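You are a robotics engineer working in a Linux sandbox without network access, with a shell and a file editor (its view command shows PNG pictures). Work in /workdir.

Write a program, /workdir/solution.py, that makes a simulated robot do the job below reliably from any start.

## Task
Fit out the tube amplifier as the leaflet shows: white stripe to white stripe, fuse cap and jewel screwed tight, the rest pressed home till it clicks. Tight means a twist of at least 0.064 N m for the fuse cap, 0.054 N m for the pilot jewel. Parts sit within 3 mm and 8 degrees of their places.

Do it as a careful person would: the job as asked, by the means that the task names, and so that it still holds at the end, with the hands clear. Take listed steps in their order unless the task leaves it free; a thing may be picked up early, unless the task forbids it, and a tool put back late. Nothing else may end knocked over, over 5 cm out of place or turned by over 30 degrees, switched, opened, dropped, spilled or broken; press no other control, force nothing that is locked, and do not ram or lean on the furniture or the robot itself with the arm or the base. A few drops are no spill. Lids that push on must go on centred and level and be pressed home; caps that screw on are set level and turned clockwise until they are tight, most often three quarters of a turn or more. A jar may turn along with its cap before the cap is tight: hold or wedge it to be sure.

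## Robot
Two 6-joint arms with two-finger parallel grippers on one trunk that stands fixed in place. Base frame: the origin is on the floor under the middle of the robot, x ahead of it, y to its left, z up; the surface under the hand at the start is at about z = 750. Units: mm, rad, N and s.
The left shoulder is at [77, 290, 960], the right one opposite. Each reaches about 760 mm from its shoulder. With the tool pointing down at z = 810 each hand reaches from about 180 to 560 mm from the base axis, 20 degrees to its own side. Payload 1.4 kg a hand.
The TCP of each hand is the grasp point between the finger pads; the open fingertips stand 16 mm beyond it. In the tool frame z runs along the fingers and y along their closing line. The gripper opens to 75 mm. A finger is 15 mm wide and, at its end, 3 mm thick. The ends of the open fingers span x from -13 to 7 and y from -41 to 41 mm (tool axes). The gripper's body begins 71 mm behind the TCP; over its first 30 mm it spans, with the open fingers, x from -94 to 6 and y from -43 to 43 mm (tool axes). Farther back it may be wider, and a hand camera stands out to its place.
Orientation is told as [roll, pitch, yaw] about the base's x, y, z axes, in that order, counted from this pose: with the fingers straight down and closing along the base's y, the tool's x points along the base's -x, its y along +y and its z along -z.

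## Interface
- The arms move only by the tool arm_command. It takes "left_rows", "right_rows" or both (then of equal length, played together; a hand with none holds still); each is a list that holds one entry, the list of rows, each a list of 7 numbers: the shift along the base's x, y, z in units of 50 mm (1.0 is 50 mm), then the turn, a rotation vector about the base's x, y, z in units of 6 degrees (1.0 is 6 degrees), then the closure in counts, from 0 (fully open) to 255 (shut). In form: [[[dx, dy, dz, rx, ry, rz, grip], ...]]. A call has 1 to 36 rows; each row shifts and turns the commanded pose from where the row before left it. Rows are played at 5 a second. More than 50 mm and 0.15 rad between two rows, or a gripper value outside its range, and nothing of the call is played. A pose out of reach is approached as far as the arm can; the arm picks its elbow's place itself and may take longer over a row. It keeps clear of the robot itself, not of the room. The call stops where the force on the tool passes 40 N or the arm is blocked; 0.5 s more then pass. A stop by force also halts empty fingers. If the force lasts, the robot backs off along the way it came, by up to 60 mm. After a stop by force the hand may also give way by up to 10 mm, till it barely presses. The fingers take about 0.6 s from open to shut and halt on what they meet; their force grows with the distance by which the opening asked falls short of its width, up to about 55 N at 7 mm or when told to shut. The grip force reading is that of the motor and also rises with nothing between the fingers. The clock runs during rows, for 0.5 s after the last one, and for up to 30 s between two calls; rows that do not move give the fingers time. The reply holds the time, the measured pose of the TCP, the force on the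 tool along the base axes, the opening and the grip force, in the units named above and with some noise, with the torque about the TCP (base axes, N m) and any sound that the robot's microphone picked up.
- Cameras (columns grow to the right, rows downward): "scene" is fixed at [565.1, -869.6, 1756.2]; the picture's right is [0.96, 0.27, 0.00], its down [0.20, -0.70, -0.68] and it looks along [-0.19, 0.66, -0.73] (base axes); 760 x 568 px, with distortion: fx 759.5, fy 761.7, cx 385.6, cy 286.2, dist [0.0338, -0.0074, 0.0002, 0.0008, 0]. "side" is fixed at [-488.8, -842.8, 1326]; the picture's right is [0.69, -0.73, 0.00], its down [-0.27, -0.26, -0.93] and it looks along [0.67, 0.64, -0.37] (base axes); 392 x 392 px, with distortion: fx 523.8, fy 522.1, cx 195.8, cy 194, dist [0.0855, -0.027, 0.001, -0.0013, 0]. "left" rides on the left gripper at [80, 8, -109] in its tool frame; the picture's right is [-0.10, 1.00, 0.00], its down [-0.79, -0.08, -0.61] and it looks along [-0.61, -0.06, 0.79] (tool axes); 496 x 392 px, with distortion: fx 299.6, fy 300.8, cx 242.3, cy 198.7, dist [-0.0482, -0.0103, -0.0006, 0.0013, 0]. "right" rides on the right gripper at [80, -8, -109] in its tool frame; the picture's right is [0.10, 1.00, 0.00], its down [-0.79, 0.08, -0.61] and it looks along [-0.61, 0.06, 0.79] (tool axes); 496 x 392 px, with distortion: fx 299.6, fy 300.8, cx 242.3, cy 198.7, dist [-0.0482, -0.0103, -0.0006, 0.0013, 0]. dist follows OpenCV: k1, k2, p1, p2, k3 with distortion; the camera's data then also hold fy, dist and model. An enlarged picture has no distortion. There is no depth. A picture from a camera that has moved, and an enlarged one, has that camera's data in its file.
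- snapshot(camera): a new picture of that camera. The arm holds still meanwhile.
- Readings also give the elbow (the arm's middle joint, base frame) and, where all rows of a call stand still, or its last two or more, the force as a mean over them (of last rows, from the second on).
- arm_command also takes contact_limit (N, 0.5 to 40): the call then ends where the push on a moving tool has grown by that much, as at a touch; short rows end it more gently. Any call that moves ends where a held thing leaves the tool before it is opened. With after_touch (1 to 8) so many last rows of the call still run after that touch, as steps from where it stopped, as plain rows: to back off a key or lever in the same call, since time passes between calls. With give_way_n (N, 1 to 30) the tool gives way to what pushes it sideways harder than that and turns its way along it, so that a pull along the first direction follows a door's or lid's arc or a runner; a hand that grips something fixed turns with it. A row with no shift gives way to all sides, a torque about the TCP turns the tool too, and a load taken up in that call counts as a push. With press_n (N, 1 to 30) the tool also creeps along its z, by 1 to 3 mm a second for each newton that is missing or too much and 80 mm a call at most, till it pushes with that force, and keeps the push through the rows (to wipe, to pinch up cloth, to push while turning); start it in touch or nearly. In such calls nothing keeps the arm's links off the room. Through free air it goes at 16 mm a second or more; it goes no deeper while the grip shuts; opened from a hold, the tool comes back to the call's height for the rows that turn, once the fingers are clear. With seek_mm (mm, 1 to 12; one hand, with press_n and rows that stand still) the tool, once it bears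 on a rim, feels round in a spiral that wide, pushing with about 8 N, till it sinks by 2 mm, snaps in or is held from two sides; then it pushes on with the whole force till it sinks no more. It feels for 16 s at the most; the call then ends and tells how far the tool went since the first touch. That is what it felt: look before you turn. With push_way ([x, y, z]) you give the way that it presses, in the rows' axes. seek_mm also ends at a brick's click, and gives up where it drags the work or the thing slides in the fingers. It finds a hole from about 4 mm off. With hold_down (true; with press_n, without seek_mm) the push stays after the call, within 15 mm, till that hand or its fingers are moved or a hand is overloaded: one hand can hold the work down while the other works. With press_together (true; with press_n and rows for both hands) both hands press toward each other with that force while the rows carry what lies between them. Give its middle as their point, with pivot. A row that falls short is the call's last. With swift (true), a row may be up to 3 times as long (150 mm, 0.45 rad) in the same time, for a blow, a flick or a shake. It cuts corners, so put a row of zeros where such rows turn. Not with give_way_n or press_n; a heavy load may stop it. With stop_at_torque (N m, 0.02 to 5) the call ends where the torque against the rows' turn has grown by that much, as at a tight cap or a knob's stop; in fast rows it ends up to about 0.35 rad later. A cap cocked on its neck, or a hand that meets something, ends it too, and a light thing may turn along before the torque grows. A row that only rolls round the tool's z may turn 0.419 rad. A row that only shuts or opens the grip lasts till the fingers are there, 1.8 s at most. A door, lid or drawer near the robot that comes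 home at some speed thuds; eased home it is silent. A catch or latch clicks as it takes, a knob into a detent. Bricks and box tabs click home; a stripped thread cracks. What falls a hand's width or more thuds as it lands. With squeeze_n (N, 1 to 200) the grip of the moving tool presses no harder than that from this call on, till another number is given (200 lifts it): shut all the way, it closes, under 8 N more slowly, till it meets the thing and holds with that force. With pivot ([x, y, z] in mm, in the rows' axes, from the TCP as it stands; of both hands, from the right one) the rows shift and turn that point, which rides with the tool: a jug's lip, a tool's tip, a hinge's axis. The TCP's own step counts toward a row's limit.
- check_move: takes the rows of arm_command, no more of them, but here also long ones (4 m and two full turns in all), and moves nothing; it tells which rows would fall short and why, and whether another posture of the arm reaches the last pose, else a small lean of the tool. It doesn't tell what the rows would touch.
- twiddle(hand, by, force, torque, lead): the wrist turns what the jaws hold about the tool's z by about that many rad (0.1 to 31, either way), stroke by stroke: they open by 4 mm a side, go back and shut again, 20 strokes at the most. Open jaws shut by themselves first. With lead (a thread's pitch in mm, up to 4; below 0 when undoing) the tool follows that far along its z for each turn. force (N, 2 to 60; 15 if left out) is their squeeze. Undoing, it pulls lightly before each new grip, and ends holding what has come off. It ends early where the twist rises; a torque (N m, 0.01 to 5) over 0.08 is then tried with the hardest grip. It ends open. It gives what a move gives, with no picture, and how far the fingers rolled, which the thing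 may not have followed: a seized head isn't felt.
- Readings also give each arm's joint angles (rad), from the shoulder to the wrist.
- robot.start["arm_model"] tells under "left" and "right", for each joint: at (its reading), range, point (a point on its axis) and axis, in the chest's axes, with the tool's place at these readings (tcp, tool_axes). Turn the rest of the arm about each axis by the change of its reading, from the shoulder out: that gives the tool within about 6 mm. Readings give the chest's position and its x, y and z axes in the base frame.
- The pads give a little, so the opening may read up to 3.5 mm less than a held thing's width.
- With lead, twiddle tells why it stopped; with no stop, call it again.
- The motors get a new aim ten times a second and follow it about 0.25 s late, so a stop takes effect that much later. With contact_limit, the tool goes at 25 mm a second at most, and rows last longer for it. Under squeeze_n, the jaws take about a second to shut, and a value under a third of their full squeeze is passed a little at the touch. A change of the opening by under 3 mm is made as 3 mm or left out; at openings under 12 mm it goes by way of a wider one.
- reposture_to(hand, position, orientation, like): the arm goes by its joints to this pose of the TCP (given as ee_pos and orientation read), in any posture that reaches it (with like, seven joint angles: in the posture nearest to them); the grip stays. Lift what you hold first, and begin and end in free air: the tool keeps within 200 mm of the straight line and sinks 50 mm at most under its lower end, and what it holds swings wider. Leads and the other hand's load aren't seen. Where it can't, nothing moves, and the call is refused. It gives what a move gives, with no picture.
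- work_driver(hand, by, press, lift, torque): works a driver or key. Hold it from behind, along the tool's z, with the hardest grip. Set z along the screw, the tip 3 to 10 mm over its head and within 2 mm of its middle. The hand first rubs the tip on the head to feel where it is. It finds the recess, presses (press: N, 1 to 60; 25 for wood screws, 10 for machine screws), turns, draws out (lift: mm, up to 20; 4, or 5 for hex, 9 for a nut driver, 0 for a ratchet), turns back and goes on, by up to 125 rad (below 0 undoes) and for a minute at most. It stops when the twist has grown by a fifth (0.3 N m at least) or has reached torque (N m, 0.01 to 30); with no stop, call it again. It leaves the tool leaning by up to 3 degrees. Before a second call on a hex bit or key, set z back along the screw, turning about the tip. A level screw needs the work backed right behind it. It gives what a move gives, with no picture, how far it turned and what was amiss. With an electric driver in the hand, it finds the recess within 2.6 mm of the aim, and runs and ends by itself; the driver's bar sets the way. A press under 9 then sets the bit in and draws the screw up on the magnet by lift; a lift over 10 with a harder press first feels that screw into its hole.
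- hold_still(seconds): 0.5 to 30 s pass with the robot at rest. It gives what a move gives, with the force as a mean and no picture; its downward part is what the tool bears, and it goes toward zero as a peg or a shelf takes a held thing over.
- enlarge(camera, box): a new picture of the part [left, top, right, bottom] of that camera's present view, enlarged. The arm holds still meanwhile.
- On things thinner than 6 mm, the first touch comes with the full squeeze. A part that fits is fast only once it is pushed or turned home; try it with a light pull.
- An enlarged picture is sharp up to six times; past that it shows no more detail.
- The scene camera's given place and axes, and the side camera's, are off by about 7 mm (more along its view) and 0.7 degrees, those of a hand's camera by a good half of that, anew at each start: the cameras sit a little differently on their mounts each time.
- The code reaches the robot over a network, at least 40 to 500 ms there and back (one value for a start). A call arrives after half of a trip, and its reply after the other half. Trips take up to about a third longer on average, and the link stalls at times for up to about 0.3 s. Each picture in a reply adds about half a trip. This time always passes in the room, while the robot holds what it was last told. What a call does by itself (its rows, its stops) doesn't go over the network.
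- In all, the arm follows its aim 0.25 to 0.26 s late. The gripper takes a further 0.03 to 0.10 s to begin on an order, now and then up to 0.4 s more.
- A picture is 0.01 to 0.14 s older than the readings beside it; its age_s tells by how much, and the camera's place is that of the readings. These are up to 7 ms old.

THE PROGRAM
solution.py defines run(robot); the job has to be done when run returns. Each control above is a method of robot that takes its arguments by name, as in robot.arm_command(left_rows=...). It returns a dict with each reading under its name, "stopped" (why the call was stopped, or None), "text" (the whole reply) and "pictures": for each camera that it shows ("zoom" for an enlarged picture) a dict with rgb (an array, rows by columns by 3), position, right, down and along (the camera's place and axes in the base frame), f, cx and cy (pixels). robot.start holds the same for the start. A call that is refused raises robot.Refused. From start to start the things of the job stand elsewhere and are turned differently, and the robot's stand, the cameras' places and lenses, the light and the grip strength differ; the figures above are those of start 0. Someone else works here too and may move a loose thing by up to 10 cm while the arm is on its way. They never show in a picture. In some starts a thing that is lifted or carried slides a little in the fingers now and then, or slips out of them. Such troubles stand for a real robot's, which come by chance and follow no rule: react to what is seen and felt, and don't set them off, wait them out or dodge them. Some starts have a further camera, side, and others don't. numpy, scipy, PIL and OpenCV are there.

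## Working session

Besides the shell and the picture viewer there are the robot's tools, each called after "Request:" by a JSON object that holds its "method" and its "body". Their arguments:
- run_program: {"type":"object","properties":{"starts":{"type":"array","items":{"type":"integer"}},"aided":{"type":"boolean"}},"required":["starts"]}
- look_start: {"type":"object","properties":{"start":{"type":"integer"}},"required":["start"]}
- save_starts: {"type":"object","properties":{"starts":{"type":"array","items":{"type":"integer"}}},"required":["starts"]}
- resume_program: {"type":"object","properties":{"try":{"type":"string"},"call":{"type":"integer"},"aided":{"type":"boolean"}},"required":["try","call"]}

Start 0 reads:
time_s: 0.0
left_ee_pos: [308.8, 126.6, 1002.8]
left_orientation: [-0.007, 0.0, -0.002]
left_force: [0.0, -0.6, -0.1]
left_wrist_torque: [0.0, 0.0, 0.0]
left_opening: 75.0
left_gripper_force: 0.0
left_joint angles: [0.531, 0.264, 0.0, 1.436, 1.438, 1.564, 0.531]
left_elbow: [136.0, 255.1, 1215.1]
right_ee_pos: [255.4, -97.7, 1002.2]
right_orientation: [-0.002, -0.002, 0.004]
right_force: [0.3, 0.0, 0.4]
right_wrist_torque: [0.04, -0.04, 0.0]
right_opening: 75.0
right_gripper_force: 0.2
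right_joint angles: [0.703, 0.161, 0.0, 1.564, 1.417, 1.574, 0.7]
right_elbow: [106.8, -260.0, 1220.8]
chest position: [0.1, 0.1, 960.0]
chest axes: [[1.0, -0.0004, 0.0], [0.0004, 1.0, 0.0], [0.0, 0.0, 1.0]]
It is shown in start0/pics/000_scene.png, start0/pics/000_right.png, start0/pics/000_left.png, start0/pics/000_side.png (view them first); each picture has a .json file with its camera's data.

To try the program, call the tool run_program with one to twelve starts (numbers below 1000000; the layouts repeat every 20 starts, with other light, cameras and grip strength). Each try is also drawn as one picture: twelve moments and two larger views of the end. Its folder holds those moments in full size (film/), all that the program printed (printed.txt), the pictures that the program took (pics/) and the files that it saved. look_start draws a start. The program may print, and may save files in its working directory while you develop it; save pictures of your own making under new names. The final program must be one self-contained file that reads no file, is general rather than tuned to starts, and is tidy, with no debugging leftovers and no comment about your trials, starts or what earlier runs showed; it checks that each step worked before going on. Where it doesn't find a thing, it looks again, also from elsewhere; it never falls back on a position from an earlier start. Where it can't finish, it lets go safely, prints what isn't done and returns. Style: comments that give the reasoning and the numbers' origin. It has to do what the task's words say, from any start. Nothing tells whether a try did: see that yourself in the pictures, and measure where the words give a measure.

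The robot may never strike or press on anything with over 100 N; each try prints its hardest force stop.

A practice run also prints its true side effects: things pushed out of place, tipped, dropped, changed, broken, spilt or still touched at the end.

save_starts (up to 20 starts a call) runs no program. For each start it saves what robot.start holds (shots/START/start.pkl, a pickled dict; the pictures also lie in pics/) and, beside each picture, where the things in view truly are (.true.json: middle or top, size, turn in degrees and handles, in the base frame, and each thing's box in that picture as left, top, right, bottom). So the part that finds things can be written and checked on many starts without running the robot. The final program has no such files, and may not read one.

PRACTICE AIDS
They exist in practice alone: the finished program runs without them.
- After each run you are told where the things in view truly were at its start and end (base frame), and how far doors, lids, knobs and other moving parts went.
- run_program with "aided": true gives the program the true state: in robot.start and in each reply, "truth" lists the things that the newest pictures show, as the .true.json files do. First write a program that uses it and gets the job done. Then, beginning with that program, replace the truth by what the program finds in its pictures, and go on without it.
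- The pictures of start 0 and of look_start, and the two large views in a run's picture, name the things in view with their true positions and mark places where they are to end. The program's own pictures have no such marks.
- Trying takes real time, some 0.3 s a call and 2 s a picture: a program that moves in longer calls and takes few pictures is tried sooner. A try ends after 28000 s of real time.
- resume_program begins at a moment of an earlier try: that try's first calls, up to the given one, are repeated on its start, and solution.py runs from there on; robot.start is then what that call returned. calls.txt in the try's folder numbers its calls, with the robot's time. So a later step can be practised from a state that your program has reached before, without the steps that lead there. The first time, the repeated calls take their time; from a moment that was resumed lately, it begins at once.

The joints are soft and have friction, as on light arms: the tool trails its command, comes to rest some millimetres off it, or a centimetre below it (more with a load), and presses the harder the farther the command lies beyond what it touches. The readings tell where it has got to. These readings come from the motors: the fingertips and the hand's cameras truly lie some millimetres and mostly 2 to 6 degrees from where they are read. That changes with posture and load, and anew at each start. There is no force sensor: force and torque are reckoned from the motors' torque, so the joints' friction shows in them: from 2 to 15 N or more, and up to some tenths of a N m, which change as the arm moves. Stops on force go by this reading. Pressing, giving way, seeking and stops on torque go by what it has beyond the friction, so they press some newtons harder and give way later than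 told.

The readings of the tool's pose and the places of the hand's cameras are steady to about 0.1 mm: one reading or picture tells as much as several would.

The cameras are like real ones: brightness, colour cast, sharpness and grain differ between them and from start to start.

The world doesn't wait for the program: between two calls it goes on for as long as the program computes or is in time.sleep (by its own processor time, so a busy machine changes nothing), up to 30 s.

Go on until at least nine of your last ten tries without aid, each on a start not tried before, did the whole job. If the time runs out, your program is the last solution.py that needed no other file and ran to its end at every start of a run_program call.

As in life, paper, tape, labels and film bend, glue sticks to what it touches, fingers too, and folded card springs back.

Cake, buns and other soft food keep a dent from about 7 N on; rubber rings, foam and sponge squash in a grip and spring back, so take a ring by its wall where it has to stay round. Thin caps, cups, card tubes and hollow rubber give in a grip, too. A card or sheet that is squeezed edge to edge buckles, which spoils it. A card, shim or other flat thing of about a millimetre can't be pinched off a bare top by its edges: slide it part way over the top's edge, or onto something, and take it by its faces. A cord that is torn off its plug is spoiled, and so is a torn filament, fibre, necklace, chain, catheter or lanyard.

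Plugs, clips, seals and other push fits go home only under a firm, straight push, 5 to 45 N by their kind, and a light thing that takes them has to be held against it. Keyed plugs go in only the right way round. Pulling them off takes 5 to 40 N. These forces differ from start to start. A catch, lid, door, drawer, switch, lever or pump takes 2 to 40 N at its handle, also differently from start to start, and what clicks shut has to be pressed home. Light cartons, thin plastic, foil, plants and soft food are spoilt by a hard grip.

```bash
cd /workdir; ls -laR . | head -50; cat start0/pics/*.json | head -100; nproc; free -g; python3 -c "import cv2, scipy, numpy; print(cv2.__version__, scipy.__version__, numpy.__version__)"
```

```text
.:
total 16
drwxr-xr-x  4 agent agent 4096 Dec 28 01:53 .
drwxr-xr-x 22 root  root  4096 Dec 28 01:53 ..
drwxr-xr-x  2 agent agent 4096 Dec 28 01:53 pics
drwxr-xr-x  3 agent agent 4096 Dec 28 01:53 start0

./pics:
total 8
drwxr-xr-x 2 agent agent 4096 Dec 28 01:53 .
drwxr-xr-x 4 agent agent 4096 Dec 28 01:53 ..

./start0:
total 12
drwxr-xr-x 3 agent agent 4096 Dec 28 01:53 .
drwxr-xr-x 4 agent agent 4096 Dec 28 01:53 ..
drwxr-xr-x 2 agent agent 4096 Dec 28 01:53 pics

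./start0/pics:
total 1544
drwxr-xr-x 2 agent agent   4096 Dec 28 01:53 .
drwxr-xr-x 3 agent agent   4096 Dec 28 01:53 ..
-rw-r--r-- 1 agent agent    276 Jan  1  1970 000_left.json
-rw-r--r-- 1 agent agent 316533 Jan  1  1970 000_left.png
-rw-r--r-- 1 agent agent    277 Jan  1  1970 000_right.json
-rw-r--r-- 1 agent agent 302582 Jan  1  1970 000_right.png
-rw-r--r-- 1 agent agent    273 Jan  1  1970 000_scene.json
-rw-r--r-- 1 agent agent 684212 Jan  1  1970 000_scene.png
-rw-r--r-- 1 agent agent    274 Jan  1  1970 000_side.json
-rw-r--r-- 1 agent agent 244551 Jan  1  1970 000_side.png
{"position": [228.8, 135.9, 1112.6], "right": [0.0999, 0.9949, -0.0059], "down": [0.7857, -0.0752, 0.614], "along": [0.6105, -0.066, -0.7893], "f": 299.6, "cx": 242.3, "cy": 198.7, "fy": 300.8, "dist": [-0.0482, -0.0103, -0.0006, 0.0013, 0], "model": "radial", "age_s": 0.017}{"position": [175.4, -106.0, 1111.2], "right": [-0.1001, 0.9949, -0.001], "down": [0.7847, 0.0795, 0.6149], "along": [0.6118, 0.0608, -0.7886], "f": 299.6, "cx": 242.3, "cy": 198.7, "fy": 300.8, "dist": [-0.0482, -0.0103, -0.0006, 0.0013, 0], "model": "radial", "age_s": 0.021}{"position": [565.1, -869.6, 1756.2], "right": [0.9621, 0.2726, 0.0], "down": [0.1987, -0.7013, -0.6846], "along": [-0.1866, 0.6586, -0.729], "f": 759.5, "cx": 385.6, "cy": 286.2, "fy": 761.7, "dist": [0.0338, -0.0074, 0.0002, 0.0008, 0], "model": "radial", "age_s": 0.035}{"position": [-488.8, -842.8, 1326.0], "right": [0.6871, -0.7265, 0.0], "down": [-0.2724, -0.2576, -0.9271], "along": [0.6735, 0.637, -0.3749], "f": 523.8, "cx": 195.8, "cy": 194.0, "fy": 522.1, "dist": [0.0855, -0.027, 0.001, -0.0013, 0], "model": "radial", "age_s": 0.048}2
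               total        used        free      shared  buff/cache   available
Mem:               3           0           3           0           0           3
Swap:              0           0           0
4.12.0 1.16.1 2.3.5
```

View /workdir/start0/pics/000_scene.png

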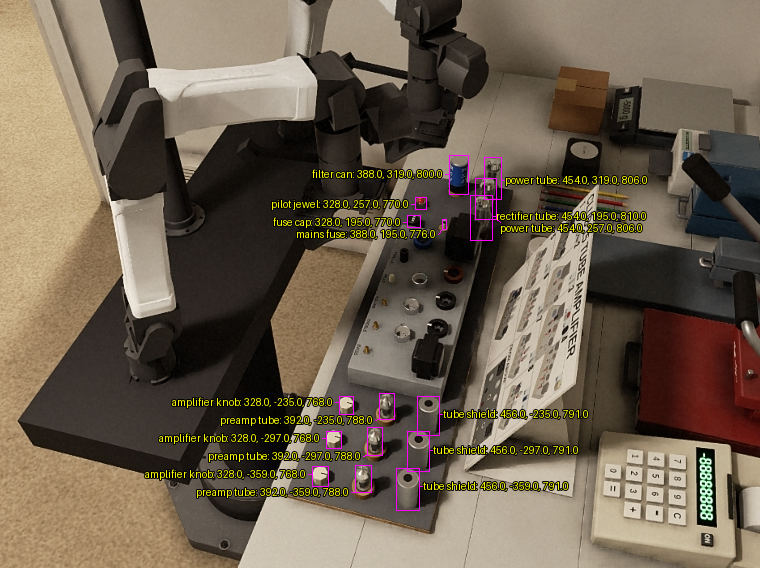

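View /workdir/start0/pics/000_right.png

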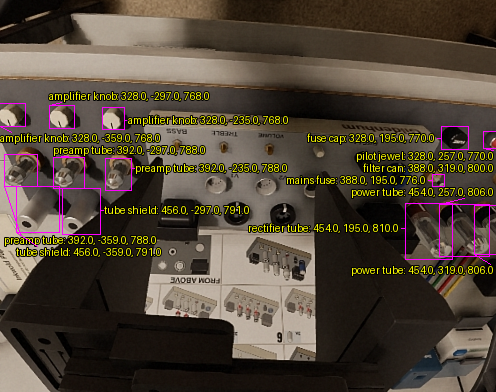

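View /workdir/start0/pics/000_left.png

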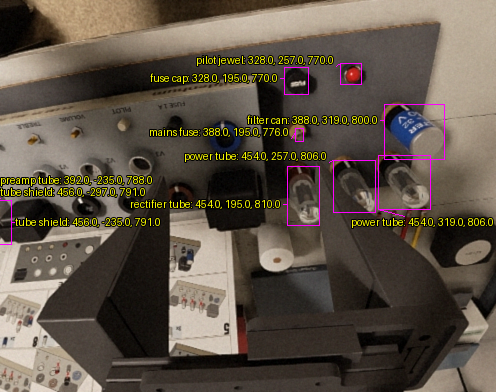

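View /workdir/start0/pics/000_side.png

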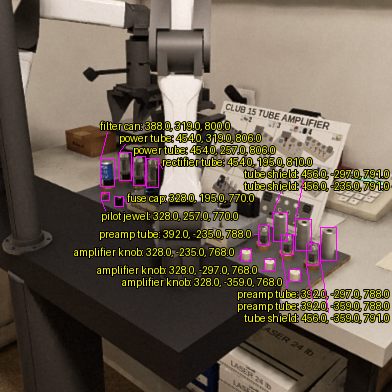

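Request:
{"method": "save_starts", "body": {"starts": [0,1,2,3,4,5,6,7,8,9,10,11,12,13,14,15,16,17,18,19]}}

```text
shots/0: start.pkl, pics/000_scene.true.json, pics/000_right.true.json, pics/000_left.true.json, pics/000_side.true.json
shots/1: start.pkl, pics/000_scene.true.json, pics/000_right.true.json, pics/000_left.true.json, pics/000_side.true.json
shots/2: start.pkl, pics/000_scene.true.json, pics/000_right.true.json, pics/000_left.true.json, pics/000_side.true.json
shots/3: start.pkl, pics/000_scene.true.json, pics/000_right.true.json, pics/000_left.true.json, pics/000_side.true.json
shots/4: start.pkl, pics/000_scene.true.json, pics/000_right.true.json, pics/000_left.true.json, pics/000_side.true.json
shots/5: start.pkl, pics/000_scene.true.json, pics/000_right.true.json, pics/000_left.true.json, pics/000_side.true.json
shots/6: start.pkl, pics/000_scene.true.json, pics/000_right.true.json, pics/000_left.true.json, pics/000_side.true.json
shots/7: start.pkl, pics/000_scene.true.json, pics/000_right.true.json, pics/000_left.true.json, pics/000_side.true.json
shots/8: start.pkl, pics/000_scene.true.json, pics/000_right.true.json, pics/000_left.true.json, pics/000_side.true.json
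shots/9: start.pkl, pics/000_scene.true.json, pics/000_right.true.json, pics/000_left.true.json, pics/000_side.true.json
shots/10: start.pkl, pics/000_scene.true.json, pics/000_right.true.json, pics/000_left.true.json, pics/000_side.true.json
shots/11: start.pkl, pics/000_scene.true.json, pics/000_right.true.json, pics/000_left.true.json, pics/000_side.true.json
shots/12: start.pkl, pics/000_scene.true.json, pics/000_right.true.json, pics/000_left.true.json, pics/000_side.true.json
shots/13: start.pkl, pics/000_scene.true.json, pics/000_right.true.json, pics/000_left.true.json, pics/000_side.true.json
shots/14: start.pkl, pics/000_scene.true.json, pics/000_right.true.json, pics/000_left.true.json, pics/000_side.true.json
shots/15: start.pkl, pics/000_scene.true.json, pics/000_right.true.json, pics/000_left.true.json, pics/000_side.true.json
shots/16: start.pkl, pics/000_scene.true.json, pics/000_right.true.json, pics/000_left.true.json, pics/000_side.true.json
shots/17: start.pkl, pics/000_scene.true.json, pics/000_right.true.json, pics/000_left.true.json, pics/000_side.true.json
shots/18: start.pkl, pics/000_scene.true.json, pics/000_right.true.json, pics/000_left.true.json, pics/000_side.true.json
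shots/19: start.pkl, pics/000_scene.true.json, pics/000_right.true.json, pics/000_left.true.json, pics/000_side.true.json
```

```bash
cd /workdir; ls -R shots/0; cat shots/0/pics/000_scene.true.json; python3 -c "
import pickle
d=pickle.load(open('shots/0/start.pkl','rb'))
for k,v in d.items():
    if k=='pictures':
        for c,p in v.items(): print(c,{a:(b if a!='rgb' else b.shape) for a,b in p.items()})
    else: print(k,':',v)
"
```

```text
shots/0:
pics
start.pkl

shots/0/pics:
000_left.json
000_left.png
000_left.true.json
000_right.json
000_right.png
000_right.true.json
000_scene.json
000_scene.png
000_scene.true.json
000_side.json
000_side.png
000_side.true.json
{"time_s": 0.0, "things": [{"name": "mains fuse", "centre": [388.0, 195.0, 776.0], "size": [6.0, 6.0, 32.0], "yaw": -90.0, "tilt": 0, "foot_top_z": [760.0, 792.0], "box": [442, 219, 446, 229]}, {"name": "fuse cap", "centre": [328.0, 195.0, 770.0], "size": [24.0, 24.0, 21.0], "yaw": -90.0, "tilt": 0, "foot_top_z": [760.0, 781.0], "box": [407, 215, 420, 227]}, {"name": "pilot jewel", "centre": [328.0, 257.0, 770.0], "size": [19.0, 19.0, 20.0], "yaw": -90.0, "tilt": 0, "foot_top_z": [760.0, 780.0], "box": [415, 197, 426, 209]}, {"name": "amplifier knob", "centre": [328.0, -235.0, 768.0], "size": [22.0, 22.0, 17.0], "yaw": -90.0, "tilt": 0, "foot_top_z": [760.0, 777.0], "box": [339, 396, 353, 414]}, {"name": "amplifier knob", "centre": [328.0, -297.0, 768.0], "size": [22.0, 22.0, 17.0], "yaw": -90.0, "tilt": 0, "foot_top_z": [760.0, 777.0], "box": [326, 431, 341, 448]}, {"name": "amplifier knob", "centre": [328.0, -359.0, 768.0], "size": [22.0, 22.0, 17.0], "yaw": -90.0, "tilt": 0, "foot_top_z": [760.0, 777.0], "box": [312, 466, 328, 486]}, {"name": "preamp tube", "centre": [392.0, -235.0, 788.0], "size": [22.0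, 22.0, 57.0], "yaw": -90.0, "tilt": 0, "foot_top_z": [760.0, 817.0], "box": [379, 393, 394, 419]}, {"name": "preamp tube", "centre": [392.0, -297.0, 788.0], "size": [22.0, 22.0, 57.0], "yaw": -90.0, "tilt": 0, "foot_top_z": [760.0, 817.0], "box": [367, 427, 382, 455]}, {"name": "preamp tube", "centre": [392.0, -359.0, 788.0], "size": [22.0, 22.0, 57.0], "yaw": -90.0, "tilt": 0, "foot_top_z": [760.0, 817.0], "box": [355, 465, 371, 492]}, {"name": "tube shield", "centre": [456.0, -235.0, 791.0], "size": [29.0, 29.0, 63.0], "yaw": -90.0, "tilt": 0, "foot_top_z": [760.0, 823.0], "box": [417, 396, 439, 435]}, {"name": "tube shield", "centre": [456.0, -297.0, 791.0], "size": [29.0, 29.0, 63.0], "yaw": -90.0, "tilt": 0, "foot_top_z": [760.0, 823.0], "box": [407, 431, 429, 471]}, {"name": "tube shield", "centre": [456.0, -359.0, 791.0], "size": [29.0, 29.0, 63.0], "yaw": -90.0, "tilt": 0, "foot_top_z": [760.0, 823.0], "box": [396, 468, 419, 510]}, {"name": "rectifier tube", "centre": [454.0, 195.0, 810.0], "size": [40.0, 40.0, 100.0], "yaw": -90.0, "tilt": 0, "foot_top_z": [760.0, 860.0], "box": [470, 195, 492, 240]}, {"name": "power tube", "centre": [454.0, 257.0, 806.0], "size": [32.0, 32.0, 92.0], "yaw": -90.0, "tilt": 0, "foot_top_z": [760.0, 852.0], "box": [475, 178, 496, 219]}, {"name": "power tube", "centre": [454.0, 319.0, 806.0], "size": [32.0, 32.0, 92.0], "yaw": -90.0, "tilt": 0, "foot_top_z": [760.0, 852.0], "box": [484, 157, 501, 199]}, {"name": "filter can", "centre": [388.0, 319.0, 800.0], "size": [35.0, 35.0, 80.0], "yaw": -90.0, "tilt": 0, "foot_top_z": [760.0, 840.0], "box": [449, 155, 468, 194]}]}stopped : None
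text : time_s: 0.0
left_ee_pos: [308.8, 126.6, 1002.8]
left_orientation: [-0.007, 0.0, -0.002]
left_force: [0.0, -0.6, -0.1]
left_wrist_torque: [0.0, 0.0, 0.0]
left_opening: 75.0
left_gripper_force: 0.0
left_joint angles: [0.531, 0.264, 0.0, 1.436, 1.438, 1.564, 0.531]
left_elbow: [136.0, 255.1, 1215.1]
right_ee_pos: [255.4, -97.7, 1002.2]
right_orientation: [-0.002, -0.002, 0.004]
right_force: [0.3, 0.0, 0.4]
right_wrist_torque: [0.04, -0.04, 0.0]
right_opening: 75.0
right_gripper_force: 0.2
right_joint angles: [0.703, 0.161, 0.0, 1.564, 1.417, 1.574, 0.7]
right_elbow: [106.8, -260.0, 1220.8]
chest position: [0.1, 0.1, 960.0]
chest axes: [[1.0, -0.0004, 0.0], [0.0004, 1.0, 0.0], [0.0, 0.0, 1.0]]
time_s : 0.0
left_ee_pos : [308.8, 126.6, 1002.8]
left_orientation : [-0.007, 0.0, -0.002]
left_force : [0.0, -0.6, -0.1]
left_wrist_torque : [0.0, 0.0, 0.0]
left_opening : 75.0
left_gripper_force : 0.0
left_joint angles : [0.531, 0.264, 0.0, 1.436, 1.438, 1.564, 0.531]
left_elbow : [136.0, 255.1, 1215.1]
right_ee_pos : [255.4, -97.7, 1002.2]
right_orientation : [-0.002, -0.002, 0.004]
right_force : [0.3, 0.0, 0.4]
right_wrist_torque : [0.04, -0.04, 0.0]
right_opening : 75.0
right_gripper_force : 0.2
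right_joint angles : [0.703, 0.161, 0.0, 1.564, 1.417, 1.574, 0.7]
right_elbow : [106.8, -260.0, 1220.8]
chest position : [0.1, 0.1, 960.0]
chest axes : [[1.0, -0.0004, 0.0], [0.0004, 1.0, 0.0], [0.0, 0.0, 1.0]]
scene {'position': array([ 565.1, -869.6, 1756.2]), 'right': array([0.9621, 0.2726, 0.    ]), 'down': array([ 0.1987, -0.7013, -0.6846]), 'along': array([-0.1866,  0.6586, -0.729 ]), 'f': 759.5, 'cx': 385.6, 'cy': 286.2, 'fy': 761.7, 'dist': array([ 0.0338, -0.0074,  0.0002,  0.0008,  0.    ]), 'model': 'radial', 'age_s': 0.035, 'rgb': (568, 760, 3)}
right {'position': array([ 175.4, -106. , 1111.2]), 'right': array([-0.1001,  0.9949, -0.001 ]), 'down': array([0.7847, 0.0795, 0.6149]), 'along': array([ 0.6118,  0.0608, -0.7886]), 'f': 299.6, 'cx': 242.3, 'cy': 198.7, 'fy': 300.8, 'dist': array([-0.0482, -0.0103, -0.0006,  0.0013,  0.    ]), 'model': 'radial', 'age_s': 0.021, 'rgb': (392, 496, 3)}
left {'position': array([ 228.8,  135.9, 1112.6]), 'right': array([ 0.0999,  0.9949, -0.0059]), 'down': array([ 0.7857, -0.0752,  0.614 ]), 'along': array([ 0.6105, -0.066 , -0.7893]), 'f': 299.6, 'cx': 242.3, 'cy': 198.7, 'fy': 300.8, 'dist': array([-0.0482, -0.0103, -0.0006,  0.0013,  0.    ]), 'model': 'radial', 'age_s': 0.017, 'rgb': (392, 496, 3)}
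side {'position': array([-488.8, -842.8, 1326. ]), 'right': array([ 0.6871, -0.7265,  0.    ]), 'down': array([-0.2724, -0.2576, -0.9271]), 'along': array([ 0.6735,  0.637 , -0.3749]), 'f': 523.8, 'cx': 195.8, 'cy': 194.0, 'fy': 522.1, 'dist': array([ 0.0855, -0.027 ,  0.001 , -0.0013,  0.    ]), 'model': 'radial', 'age_s': 0.048, 'rgb': (392, 392, 3)}
arm_model : {'left': {'at': [0.5311, 0.26285, 0.0, 1.43606, 1.43885, 1.56416, 0.52988], 'range': [[-2.58309, 3.01942], [-1.53589, 2.05949], [0.0, 0.0], [0.03491, 3.05433], [-1.53589, 1.53589], [0.03491, 3.10669], [-2.05949, 2.05949]], 'point': [[60.0, 300.0, -40.9], [77.2, 289.8, 0.0], [77.2, 289.8, 0.0], [136.4, 255.1, 254.9], [352.5, 128.1, 283.1], [386.8, 108.0, 209.3], [352.8, 127.7, 173.8]], 'axis': [[0.0, 0.0, -1.0], [0.5065, 0.8622, 0.0], [0.0, 0.0, 0.0], [0.5065, 0.8622, 0.0], [0.5065, 0.8622, 0.0], [0.8622, -0.5065, 0.0039], [0.0, 0.0077, 1.0]], 'slides': [False, False, False, False, False, False, False], 'tcp': [308.7, 126.8, 42.8], 'tool_axes': [[-1.0, 0.0013, 0.0], [0.0013, 1.0, -0.0077], [0.0, -0.0077, -1.0]]}, 'right': {'at': [0.70354, 0.16092, 0.0, 1.56329, 1.41756, 1.57376, 0.70023], 'range': [[-2.58309, 3.01942], [-1.53589, 2.05949], [0.0, 0.0], [0.03491, 3.05433], [-1.53589, 1.53589], [0.03491, 3.10669], [-2.05949, 2.05949]], 'point': [[60.0, -300.0, -40.9], [75.2, -287.0, 0.0], [75.2, -287.0, 0.0], [107.5, -259.7, 260.6], [299.1, -97.1, 282.5], [329.2, -71.6, 208.5], [299.2, -97.2, 173.2]], 'axis': [[0.0, 0.0, 1.0], [-0.6469, 0.7625, 0.0], [0.0, 0.0, 0.0], [-0.6469, 0.7625, 0.0], [-0.6469, 0.7625, 0.0], [-0.7625, -0.6469, 0.0001], [0.0018, -0.0023, -1.0]], 'slides': [False, False, False, False, False, False, False], 'tcp': [255.4, -97.7, 42.1], 'tool_axes': [[-1.0, -0.0034, -0.0018], [-0.0034, 1.0, -0.0023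], [0.0018, -0.0023, -1.0]]}}
```

```bash
cd /workdir; mkdir -p tmp; python3 -c "
import pickle, numpy as np, cv2, json
ims=[]
for s in range(20):
    d=pickle.load(open(f'shots/{s}/start.pkl','rb'))
    t=json.load(open(f'shots/{s}/pics/000_scene.true.json'))
    print(s, list(d['pictures']), d['left_ee_pos'], d['right_ee_pos'], d['chest position'], d['pictures']['scene']['position'], d['pictures']['scene']['rgb'].shape, d['pictures']['left']['rgb'].shape, d['pictures']['left']['f'])
    print('   ', [(x['name'][:9], x['centre'], x['yaw']) for x in t['things']])
    ims.append(cv2.resize(d['pictures']['scene']['rgb'],(760,568)))
for k in range(0,20,4):
    im=np.vstack([np.hstack(ims[k:k+2]),np.hstack(ims[k+2:k+4])])
    cv2.imwrite(f'tmp/scenes{k}.png',im[...,::-1])
"
```

```text
0 ['scene', 'right', 'left', 'side'] [308.8, 126.6, 1002.8] [255.4, -97.7, 1002.2] [0.1, 0.1, 960.0] [ 565.1 -869.6 1756.2] (568, 760, 3) (392, 496, 3) 299.6
    [('mains fus', [388.0, 195.0, 776.0], -90.0), ('fuse cap', [328.0, 195.0, 770.0], -90.0), ('pilot jew', [328.0, 257.0, 770.0], -90.0), ('amplifier', [328.0, -235.0, 768.0], -90.0), ('amplifier', [328.0, -297.0, 768.0], -90.0), ('amplifier', [328.0, -359.0, 768.0], -90.0), ('preamp tu', [392.0, -235.0, 788.0], -90.0), ('preamp tu', [392.0, -297.0, 788.0], -90.0), ('preamp tu', [392.0, -359.0, 788.0], -90.0), ('tube shie', [456.0, -235.0, 791.0], -90.0), ('tube shie', [456.0, -297.0, 791.0], -90.0), ('tube shie', [456.0, -359.0, 791.0], -90.0), ('rectifier', [454.0, 195.0, 810.0], -90.0), ('power tub', [454.0, 257.0, 806.0], -90.0), ('power tub', [454.0, 319.0, 806.0], -90.0), ('filter ca', [388.0, 319.0, 800.0], -90.0)]
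1 ['scene', 'right', 'left', 'side'] [256.8, 91.8, 1002.6] [257.0, -94.3, 1002.1] [-0.1, 0.1, 960.0] [ 486.2 -702.9 1919.8] (568, 760, 3) (392, 496, 3) 299.6
    [('mains fus', [388.0, 195.0, 776.0], -90.0), ('fuse cap', [328.0, 195.0, 770.0], -90.0), ('pilot jew', [328.0, 257.0, 770.0], -90.0), ('amplifier', [328.0, -235.0, 768.0], -90.0), ('amplifier', [328.0, -297.0, 768.0], -90.0), ('amplifier', [328.0, -359.0, 768.0], -90.0), ('preamp tu', [392.0, -235.0, 788.0], -90.0), ('preamp tu', [392.0, -297.0, 788.0], -90.0), ('preamp tu', [392.0, -359.0, 788.0], -90.0), ('tube shie', [456.0, -235.0, 791.0], -90.0), ('tube shie', [456.0, -297.0, 791.0], -90.0), ('tube shie', [456.0, -359.0, 791.0], -90.0), ('rectifier', [454.0, 195.0, 810.0], -90.0), ('power tub', [454.0, 257.0, 806.0], -90.0), ('power tub', [454.0, 319.0, 806.0], -90.0), ('filter ca', [388.0, 319.0, 800.0], -90.0)]
2 ['scene', 'right', 'left', 'side'] [307.6, 134.3, 1002.4] [308.2, -126.0, 1002.3] [-0.0, -0.1, 960.1] [ 543.  -678.  1428.8] (568, 760, 3) (392, 496, 3) 299.6
    [('mains fus', [388.0, 195.0, 776.0], -90.0), ('fuse cap', [328.0, 195.0, 770.0], -90.0), ('pilot jew', [328.0, 257.0, 770.0], -90.0), ('amplifier', [328.0, -235.0, 768.0], -90.0), ('amplifier', [328.0, -297.0, 768.0], -90.0), ('amplifier', [328.0, -359.0, 768.0], -90.0), ('preamp tu', [392.0, -235.0, 788.0], -90.0), ('preamp tu', [392.0, -297.0, 788.0], -90.0), ('preamp tu', [392.0, -359.0, 788.0], -90.0), ('tube shie', [456.0, -235.0, 791.0], -90.0), ('tube shie', [456.0, -297.0, 791.0], -90.0), ('tube shie', [456.0, -359.0, 791.0], -90.0), ('rectifier', [454.0, 195.0, 810.0], -90.0), ('power tub', [454.0, 257.0, 806.0], -90.0), ('power tub', [454.0, 319.0, 806.0], -90.0), ('filter ca', [388.0, 319.0, 800.0], -90.0)]
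3 ['scene', 'right', 'left', 'side'] [302.9, 140.5, 1002.4] [304.8, -141.4, 1004.1] [-0.2, -0.0, 959.9] [-379.6 -802.6 1547.8] (568, 760, 3) (392, 496, 3) 299.6
    [('mains fus', [388.0, 195.0, 776.0], -90.0), ('fuse cap', [328.0, 195.0, 770.0], -90.0), ('pilot jew', [328.0, 257.0, 770.0], -90.0), ('amplifier', [328.0, -235.0, 768.0], -90.0), ('amplifier', [328.0, -297.0, 768.0], -90.0), ('amplifier', [328.0, -359.0, 768.0], -90.0), ('preamp tu', [392.0, -235.0, 788.0], -90.0), ('preamp tu', [392.0, -297.0, 788.0], -90.0), ('preamp tu', [392.0, -359.0, 788.0], -90.0), ('tube shie', [456.0, -235.0, 791.0], -90.0), ('tube shie', [456.0, -297.0, 791.0], -90.0), ('tube shie', [456.0, -359.0, 791.0], -90.0), ('rectifier', [454.0, 195.0, 810.0], -90.0), ('power tub', [454.0, 257.0, 806.0], -90.0), ('power tub', [454.0, 319.0, 806.0], -90.0), ('filter ca', [388.0, 319.0, 800.0], -90.0)]
4 ['scene', 'right', 'left', 'side'] [300.1, 145.9, 1002.8] [259.4, -89.6, 1024.3] [0.1, 0.0, 960.0] [ 479.2 -690.2 1439.1] (568, 760, 3) (392, 496, 3) 299.6
    [('mains fus', [388.0, 195.0, 776.0], -90.0), ('fuse cap', [328.0, 195.0, 770.0], -90.0), ('pilot jew', [328.0, 257.0, 770.0], -90.0), ('amplifier', [328.0, -235.0, 768.0], -90.0), ('amplifier', [328.0, -297.0, 768.0], -90.0), ('amplifier', [328.0, -359.0, 768.0], -90.0), ('preamp tu', [392.0, -235.0, 788.0], -90.0), ('preamp tu', [392.0, -297.0, 788.0], -90.0), ('preamp tu', [392.0, -359.0, 788.0], -90.0), ('tube shie', [456.0, -235.0, 791.0], -90.0), ('tube shie', [456.0, -297.0, 791.0], -90.0), ('tube shie', [456.0, -359.0, 791.0], -90.0), ('rectifier', [454.0, 195.0, 810.0], -90.0), ('power tub', [454.0, 257.0, 806.0], -90.0), ('power tub', [454.0, 319.0, 806.0], -90.0), ('filter ca', [388.0, 319.0, 800.0], -90.0)]
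5 ['scene', 'right', 'left', 'side'] [308.5, 130.4, 1002.6] [298.4, -148.0, 1002.3] [0.1, -0.1, 960.1] [ 751.8 -214.1 1646.5] (568, 760, 3) (392, 496, 3) 299.6
    [('mains fus', [388.0, 195.0, 776.0], -90.0), ('fuse cap', [328.0, 195.0, 770.0], -90.0), ('pilot jew', [328.0, 257.0, 770.0], -90.0), ('amplifier', [328.0, -235.0, 768.0], -90.0), ('amplifier', [328.0, -297.0, 768.0], -90.0), ('amplifier', [328.0, -359.0, 768.0], -90.0), ('preamp tu', [392.0, -235.0, 788.0], -90.0), ('preamp tu', [392.0, -297.0, 788.0], -90.0), ('preamp tu', [392.0, -359.0, 788.0], -90.0), ('tube shie', [456.0, -235.0, 791.0], -90.0), ('tube shie', [456.0, -297.0, 791.0], -90.0), ('tube shie', [456.0, -359.0, 791.0], -90.0), ('rectifier', [454.0, 195.0, 810.0], -90.0), ('power tub', [454.0, 257.0, 806.0], -90.0), ('power tub', [454.0, 319.0, 806.0], -90.0), ('filter ca', [388.0, 319.0, 800.0], -90.0)]
6 ['scene', 'right', 'left', 'side'] [293.5, 160.0, 1002.4] [256.7, -92.9, 1002.5] [0.1, 0.1, 960.0] [-200.5 -527.4 1407.4] (568, 760, 3) (392, 496, 3) 299.6
    [('mains fus', [388.0, 195.0, 776.0], -90.0), ('fuse cap', [328.0, 195.0, 770.0], -90.0), ('pilot jew', [328.0, 257.0, 770.0], -90.0), ('amplifier', [328.0, -235.0, 768.0], -90.0), ('amplifier', [328.0, -297.0, 768.0], -90.0), ('amplifier', [328.0, -359.0, 768.0], -90.0), ('preamp tu', [392.0, -235.0, 788.0], -90.0), ('preamp tu', [392.0, -297.0, 788.0], -90.0), ('preamp tu', [392.0, -359.0, 788.0], -90.0), ('tube shie', [456.0, -235.0, 791.0], -90.0), ('tube shie', [456.0, -297.0, 791.0], -90.0), ('tube shie', [456.0, -359.0, 791.0], -90.0), ('rectifier', [454.0, 195.0, 810.0], -90.0), ('power tub', [454.0, 257.0, 806.0], -90.0), ('power tub', [454.0, 319.0, 806.0], -90.0), ('filter ca', [388.0, 319.0, 800.0], -90.0)]
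7 ['scene', 'right', 'left', 'side'] [299.1, 149.3, 1002.4] [308.1, -130.3, 1002.6] [0.0, -0.1, 959.8] [-337. -809. 1591.] (568, 760, 3) (392, 496, 3) 299.6
    [('mains fus', [388.0, 195.0, 776.0], -90.0), ('fuse cap', [328.0, 195.0, 770.0], -90.0), ('pilot jew', [328.0, 257.0, 770.0], -90.0), ('amplifier', [328.0, -235.0, 768.0], -90.0), ('amplifier', [328.0, -297.0, 768.0], -90.0), ('amplifier', [328.0, -359.0, 768.0], -90.0), ('preamp tu', [392.0, -235.0, 788.0], -90.0), ('preamp tu', [392.0, -297.0, 788.0], -90.0), ('preamp tu', [392.0, -359.0, 788.0], -90.0), ('tube shie', [456.0, -235.0, 791.0], -90.0), ('tube shie', [456.0, -297.0, 791.0], -90.0), ('tube shie', [456.0, -359.0, 791.0], -90.0), ('rectifier', [454.0, 195.0, 810.0], -90.0), ('power tub', [454.0, 257.0, 806.0], -90.0), ('power tub', [454.0, 319.0, 806.0], -90.0), ('filter ca', [388.0, 319.0, 800.0], -90.0)]
8 ['scene', 'right', 'left', 'side'] [312.2, 123.2, 1002.7] [260.4, -85.4, 1002.4] [0.1, 0.2, 960.1] [-181.5 -530.3 1428.7] (568, 760, 3) (392, 496, 3) 299.6
    [('mains fus', [388.0, 195.0, 776.0], -90.0), ('fuse cap', [328.0, 195.0, 770.0], -90.0), ('pilot jew', [328.0, 257.0, 770.0], -90.0), ('amplifier', [328.0, -235.0, 768.0], -90.0), ('amplifier', [328.0, -297.0, 768.0], -90.0), ('amplifier', [328.0, -359.0, 768.0], -90.0), ('preamp tu', [392.0, -235.0, 788.0], -90.0), ('preamp tu', [392.0, -297.0, 788.0], -90.0), ('preamp tu', [392.0, -359.0, 788.0], -90.0), ('tube shie', [456.0, -235.0, 791.0], -90.0), ('tube shie', [456.0, -297.0, 791.0], -90.0), ('tube shie', [456.0, -359.0, 791.0], -90.0), ('rectifier', [454.0, 195.0, 810.0], -90.0), ('power tub', [454.0, 257.0, 806.0], -90.0), ('power tub', [454.0, 319.0, 806.0], -90.0), ('filter ca', [388.0, 319.0, 800.0], -90.0)]
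9 ['scene', 'right', 'left', 'side'] [310.9, 119.2, 1002.9] [304.5, -137.1, 1002.2] [-0.2, 0.1, 959.8] [ 609.  -409.9 1641.1] (568, 760, 3) (392, 496, 3) 299.6
    [('mains fus', [388.0, 195.0, 776.0], -90.0), ('fuse cap', [328.0, 195.0, 770.0], -90.0), ('pilot jew', [328.0, 257.0, 770.0], -90.0), ('amplifier', [328.0, -235.0, 768.0], -90.0), ('amplifier', [328.0, -297.0, 768.0], -90.0), ('amplifier', [328.0, -359.0, 768.0], -90.0), ('preamp tu', [392.0, -235.0, 788.0], -90.0), ('preamp tu', [392.0, -297.0, 788.0], -90.0), ('preamp tu', [392.0, -359.0, 788.0], -90.0), ('tube shie', [456.0, -235.0, 791.0], -90.0), ('tube shie', [456.0, -297.0, 791.0], -90.0), ('tube shie', [456.0, -359.0, 791.0], -90.0), ('rectifier', [454.0, 195.0, 810.0], -90.0), ('power tub', [454.0, 257.0, 806.0], -90.0), ('power tub', [454.0, 319.0, 806.0], -90.0), ('filter ca', [388.0, 319.0, 800.0], -90.0)]
10 ['scene', 'right', 'left', 'side'] [306.8, 142.9, 1028.2] [294.5, -156.5, 1002.5] [-0.1, 0.0, 960.1] [ 856.4 -119.9 1587.4] (568, 760, 3) (392, 496, 3) 299.6
    [('mains fus', [388.0, 195.0, 776.0], -90.0), ('fuse cap', [328.0, 195.0, 770.0], -90.0), ('pilot jew', [328.0, 257.0, 770.0], -90.0), ('amplifier', [328.0, -235.0, 768.0], -90.0), ('amplifier', [328.0, -297.0, 768.0], -90.0), ('amplifier', [328.0, -359.0, 768.0], -90.0), ('preamp tu', [392.0, -235.0, 788.0], -90.0), ('preamp tu', [392.0, -297.0, 788.0], -90.0), ('preamp tu', [392.0, -359.0, 788.0], -90.0), ('tube shie', [456.0, -235.0, 791.0], -90.0), ('tube shie', [456.0, -297.0, 791.0], -90.0), ('tube shie', [456.0, -359.0, 791.0], -90.0), ('rectifier', [454.0, 195.0, 810.0], -90.0), ('power tub', [454.0, 257.0, 806.0], -90.0), ('power tub', [454.0, 319.0, 806.0], -90.0), ('filter ca', [388.0, 319.0, 800.0], -90.0)]
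11 ['scene', 'right', 'left', 'side'] [256.8, 92.0, 1002.7] [292.3, -158.6, 1002.0] [0.0, 0.2, 960.2] [ 708.2  487.6 1507.9] (568, 760, 3) (392, 496, 3) 299.6
    [('mains fus', [388.0, 195.0, 776.0], -90.0), ('fuse cap', [328.0, 195.0, 770.0], -90.0), ('pilot jew', [328.0, 257.0, 770.0], -90.0), ('amplifier', [328.0, -235.0, 768.0], -90.0), ('amplifier', [328.0, -297.0, 768.0], -90.0), ('amplifier', [328.0, -359.0, 768.0], -90.0), ('preamp tu', [392.0, -235.0, 788.0], -90.0), ('preamp tu', [392.0, -297.0, 788.0], -90.0), ('preamp tu', [392.0, -359.0, 788.0], -90.0), ('tube shie', [456.0, -235.0, 791.0], -90.0), ('tube shie', [456.0, -297.0, 791.0], -90.0), ('tube shie', [456.0, -359.0, 791.0], -90.0), ('rectifier', [454.0, 195.0, 810.0], -90.0), ('power tub', [454.0, 257.0, 806.0], -90.0), ('power tub', [454.0, 319.0, 806.0], -90.0), ('filter ca', [388.0, 319.0, 800.0], -90.0)]
12 ['scene', 'right', 'left', 'side'] [293.2, 159.0, 1002.5] [306.2, -133.5, 1002.8] [-0.0, 0.1, 959.9] [ 729.1  519.8 1450.6] (568, 760, 3) (392, 496, 3) 299.6
    [('mains fus', [388.0, 195.0, 776.0], -90.0), ('fuse cap', [328.0, 195.0, 770.0], -90.0), ('pilot jew', [328.0, 257.0, 770.0], -90.0), ('amplifier', [328.0, -235.0, 768.0], -90.0), ('amplifier', [328.0, -297.0, 768.0], -90.0), ('amplifier', [328.0, -359.0, 768.0], -90.0), ('preamp tu', [392.0, -235.0, 788.0], -90.0), ('preamp tu', [392.0, -297.0, 788.0], -90.0), ('preamp tu', [392.0, -359.0, 788.0], -90.0), ('tube shie', [456.0, -235.0, 791.0], -90.0), ('tube shie', [456.0, -297.0, 791.0], -90.0), ('tube shie', [456.0, -359.0, 791.0], -90.0), ('rectifier', [454.0, 195.0, 810.0], -90.0), ('power tub', [454.0, 257.0, 806.0], -90.0), ('power tub', [454.0, 319.0, 806.0], -90.0), ('filter ca', [388.0, 319.0, 800.0], -90.0)]
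13 ['scene', 'right', 'left', 'side'] [256.8, 95.1, 1002.2] [259.5, -87.8, 1002.6] [-0.1, 0.1, 960.0] [ 460.2 -692.3 1442.8] (568, 760, 3) (392, 496, 3) 299.6
    [('mains fus', [388.0, 195.0, 776.0], -90.0), ('fuse cap', [328.0, 195.0, 770.0], -90.0), ('pilot jew', [328.0, 257.0, 770.0], -90.0), ('amplifier', [328.0, -235.0, 768.0], -90.0), ('amplifier', [328.0, -297.0, 768.0], -90.0), ('amplifier', [328.0, -359.0, 768.0], -90.0), ('preamp tu', [392.0, -235.0, 788.0], -90.0), ('preamp tu', [392.0, -297.0, 788.0], -90.0), ('preamp tu', [392.0, -359.0, 788.0], -90.0), ('tube shie', [456.0, -235.0, 791.0], -90.0), ('tube shie', [456.0, -297.0, 791.0], -90.0), ('tube shie', [456.0, -359.0, 791.0], -90.0), ('rectifier', [454.0, 195.0, 810.0], -90.0), ('power tub', [454.0, 257.0, 806.0], -90.0), ('power tub', [454.0, 319.0, 806.0], -90.0), ('filter ca', [388.0, 319.0, 800.0], -90.0)]
14 ['scene', 'right', 'left', 'side'] [304.7, 137.2, 1002.6] [295.7, -153.1, 1002.1] [-0.0, -0.0, 959.9] [-166.7 -571.1 1394.7] (568, 760, 3) (392, 496, 3) 299.6
    [('mains fus', [388.0, 195.0, 776.0], -90.0), ('fuse cap', [328.0, 195.0, 770.0], -90.0), ('pilot jew', [328.0, 257.0, 770.0], -90.0), ('amplifier', [328.0, -235.0, 768.0], -90.0), ('amplifier', [328.0, -297.0, 768.0], -90.0), ('amplifier', [328.0, -359.0, 768.0], -90.0), ('preamp tu', [392.0, -235.0, 788.0], -90.0), ('preamp tu', [392.0, -297.0, 788.0], -90.0), ('preamp tu', [392.0, -359.0, 788.0], -90.0), ('tube shie', [456.0, -235.0, 791.0], -90.0), ('tube shie', [456.0, -297.0, 791.0], -90.0), ('tube shie', [456.0, -359.0, 791.0], -90.0), ('rectifier', [454.0, 195.0, 810.0], -90.0), ('power tub', [454.0, 257.0, 806.0], -90.0), ('power tub', [454.0, 319.0, 806.0], -90.0), ('filter ca', [388.0, 319.0, 800.0], -90.0)]
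15 ['scene', 'right', 'left', 'side'] [294.6, 158.4, 1002.2] [297.3, -151.9, 1002.8] [0.1, -0.1, 960.0] [ 716.7 -347.4 1617. ] (568, 760, 3) (392, 496, 3) 299.6
    [('mains fus', [388.0, 195.0, 776.0], -90.0), ('fuse cap', [328.0, 195.0, 770.0], -90.0), ('pilot jew', [328.0, 257.0, 770.0], -90.0), ('amplifier', [328.0, -235.0, 768.0], -90.0), ('amplifier', [328.0, -297.0, 768.0], -90.0), ('amplifier', [328.0, -359.0, 768.0], -90.0), ('preamp tu', [392.0, -235.0, 788.0], -90.0), ('preamp tu', [392.0, -297.0, 788.0], -90.0), ('preamp tu', [392.0, -359.0, 788.0], -90.0), ('tube shie', [456.0, -235.0, 791.0], -90.0), ('tube shie', [456.0, -297.0, 791.0], -90.0), ('tube shie', [456.0, -359.0, 791.0], -90.0), ('rectifier', [454.0, 195.0, 810.0], -90.0), ('power tub', [454.0, 257.0, 806.0], -90.0), ('power tub', [454.0, 319.0, 806.0], -90.0), ('filter ca', [388.0, 319.0, 800.0], -90.0)]
16 ['scene', 'right', 'left', 'side'] [296.2, 153.1, 1002.8] [291.8, -156.3, 1002.2] [-0.0, -0.1, 959.9] [ 489.5 -632.2 1508.6] (568, 760, 3) (392, 496, 3) 299.6
    [('mains fus', [388.0, 195.0, 776.0], -90.0), ('fuse cap', [328.0, 195.0, 770.0], -90.0), ('pilot jew', [328.0, 257.0, 770.0], -90.0), ('amplifier', [328.0, -235.0, 768.0], -90.0), ('amplifier', [328.0, -297.0, 768.0], -90.0), ('amplifier', [328.0, -359.0, 768.0], -90.0), ('preamp tu', [392.0, -235.0, 788.0], -90.0), ('preamp tu', [392.0, -297.0, 788.0], -90.0), ('preamp tu', [392.0, -359.0, 788.0], -90.0), ('tube shie', [456.0, -235.0, 791.0], -90.0), ('tube shie', [456.0, -297.0, 791.0], -90.0), ('tube shie', [456.0, -359.0, 791.0], -90.0), ('rectifier', [454.0, 195.0, 810.0], -90.0), ('power tub', [454.0, 257.0, 806.0], -90.0), ('power tub', [454.0, 319.0, 806.0], -90.0), ('filter ca', [388.0, 319.0, 800.0], -90.0)]
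17 ['scene', 'right', 'left', 'side'] [303.9, 139.8, 1002.3] [305.1, -132.9, 1002.8] [-0.1, -0.1, 960.0] [ 545.5 -586.1 1534.9] (568, 760, 3) (392, 496, 3) 299.6
    [('mains fus', [388.0, 195.0, 776.0], -90.0), ('fuse cap', [328.0, 195.0, 770.0], -90.0), ('pilot jew', [328.0, 257.0, 770.0], -90.0), ('amplifier', [328.0, -235.0, 768.0], -90.0), ('amplifier', [328.0, -297.0, 768.0], -90.0), ('amplifier', [328.0, -359.0, 768.0], -90.0), ('preamp tu', [392.0, -235.0, 788.0], -90.0), ('preamp tu', [392.0, -297.0, 788.0], -90.0), ('preamp tu', [392.0, -359.0, 788.0], -90.0), ('tube shie', [456.0, -235.0, 791.0], -90.0), ('tube shie', [456.0, -297.0, 791.0], -90.0), ('tube shie', [456.0, -359.0, 791.0], -90.0), ('rectifier', [454.0, 195.0, 810.0], -90.0), ('power tub', [454.0, 257.0, 806.0], -90.0), ('power tub', [454.0, 319.0, 806.0], -90.0), ('filter ca', [388.0, 319.0, 800.0], -90.0)]
18 ['scene', 'right', 'left', 'side'] [302.1, 141.6, 1002.7] [299.0, -147.8, 1002.5] [-0.1, 0.0, 960.0] [ 499.2 -723.  1382.5] (568, 760, 3) (392, 496, 3) 299.6
    [('mains fus', [388.0, 195.0, 776.0], -90.0), ('fuse cap', [328.0, 195.0, 770.0], -90.0), ('pilot jew', [328.0, 257.0, 770.0], -90.0), ('amplifier', [328.0, -235.0, 768.0], -90.0), ('amplifier', [328.0, -297.0, 768.0], -90.0), ('amplifier', [328.0, -359.0, 768.0], -90.0), ('preamp tu', [392.0, -235.0, 788.0], -90.0), ('preamp tu', [392.0, -297.0, 788.0], -90.0), ('preamp tu', [392.0, -359.0, 788.0], -90.0), ('tube shie', [456.0, -235.0, 791.0], -90.0), ('tube shie', [456.0, -297.0, 791.0], -90.0), ('tube shie', [456.0, -359.0, 791.0], -90.0), ('rectifier', [454.0, 195.0, 810.0], -90.0), ('power tub', [454.0, 257.0, 806.0], -90.0), ('power tub', [454.0, 319.0, 806.0], -90.0), ('filter ca', [388.0, 319.0, 800.0], -90.0)]
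19 ['scene', 'right', 'left', 'side'] [249.0, 110.2, 1026.5] [300.4, -143.3, 1002.5] [-0.1, -0.1, 959.9] [ 571.4 -927.4 1685.7] (568, 760, 3) (392, 496, 3) 299.6
    [('mains fus', [388.0, 195.0, 776.0], -90.0), ('fuse cap', [328.0, 195.0, 770.0], -90.0), ('pilot jew', [328.0, 257.0, 770.0], -90.0), ('amplifier', [328.0, -235.0, 768.0], -90.0), ('amplifier', [328.0, -297.0, 768.0], -90.0), ('amplifier', [328.0, -359.0, 768.0], -90.0), ('preamp tu', [392.0, -235.0, 788.0], -90.0), ('preamp tu', [392.0, -297.0, 788.0], -90.0), ('preamp tu', [392.0, -359.0, 788.0], -90.0), ('tube shie', [456.0, -235.0, 791.0], -90.0), ('tube shie', [456.0, -297.0, 791.0], -90.0), ('tube shie', [456.0, -359.0, 791.0], -90.0), ('rectifier', [454.0, 195.0, 810.0], -90.0), ('power tub', [454.0, 257.0, 806.0], -90.0), ('power tub', [454.0, 319.0, 806.0], -90.0), ('filter ca', [388.0, 319.0, 800.0], -90.0)]
```

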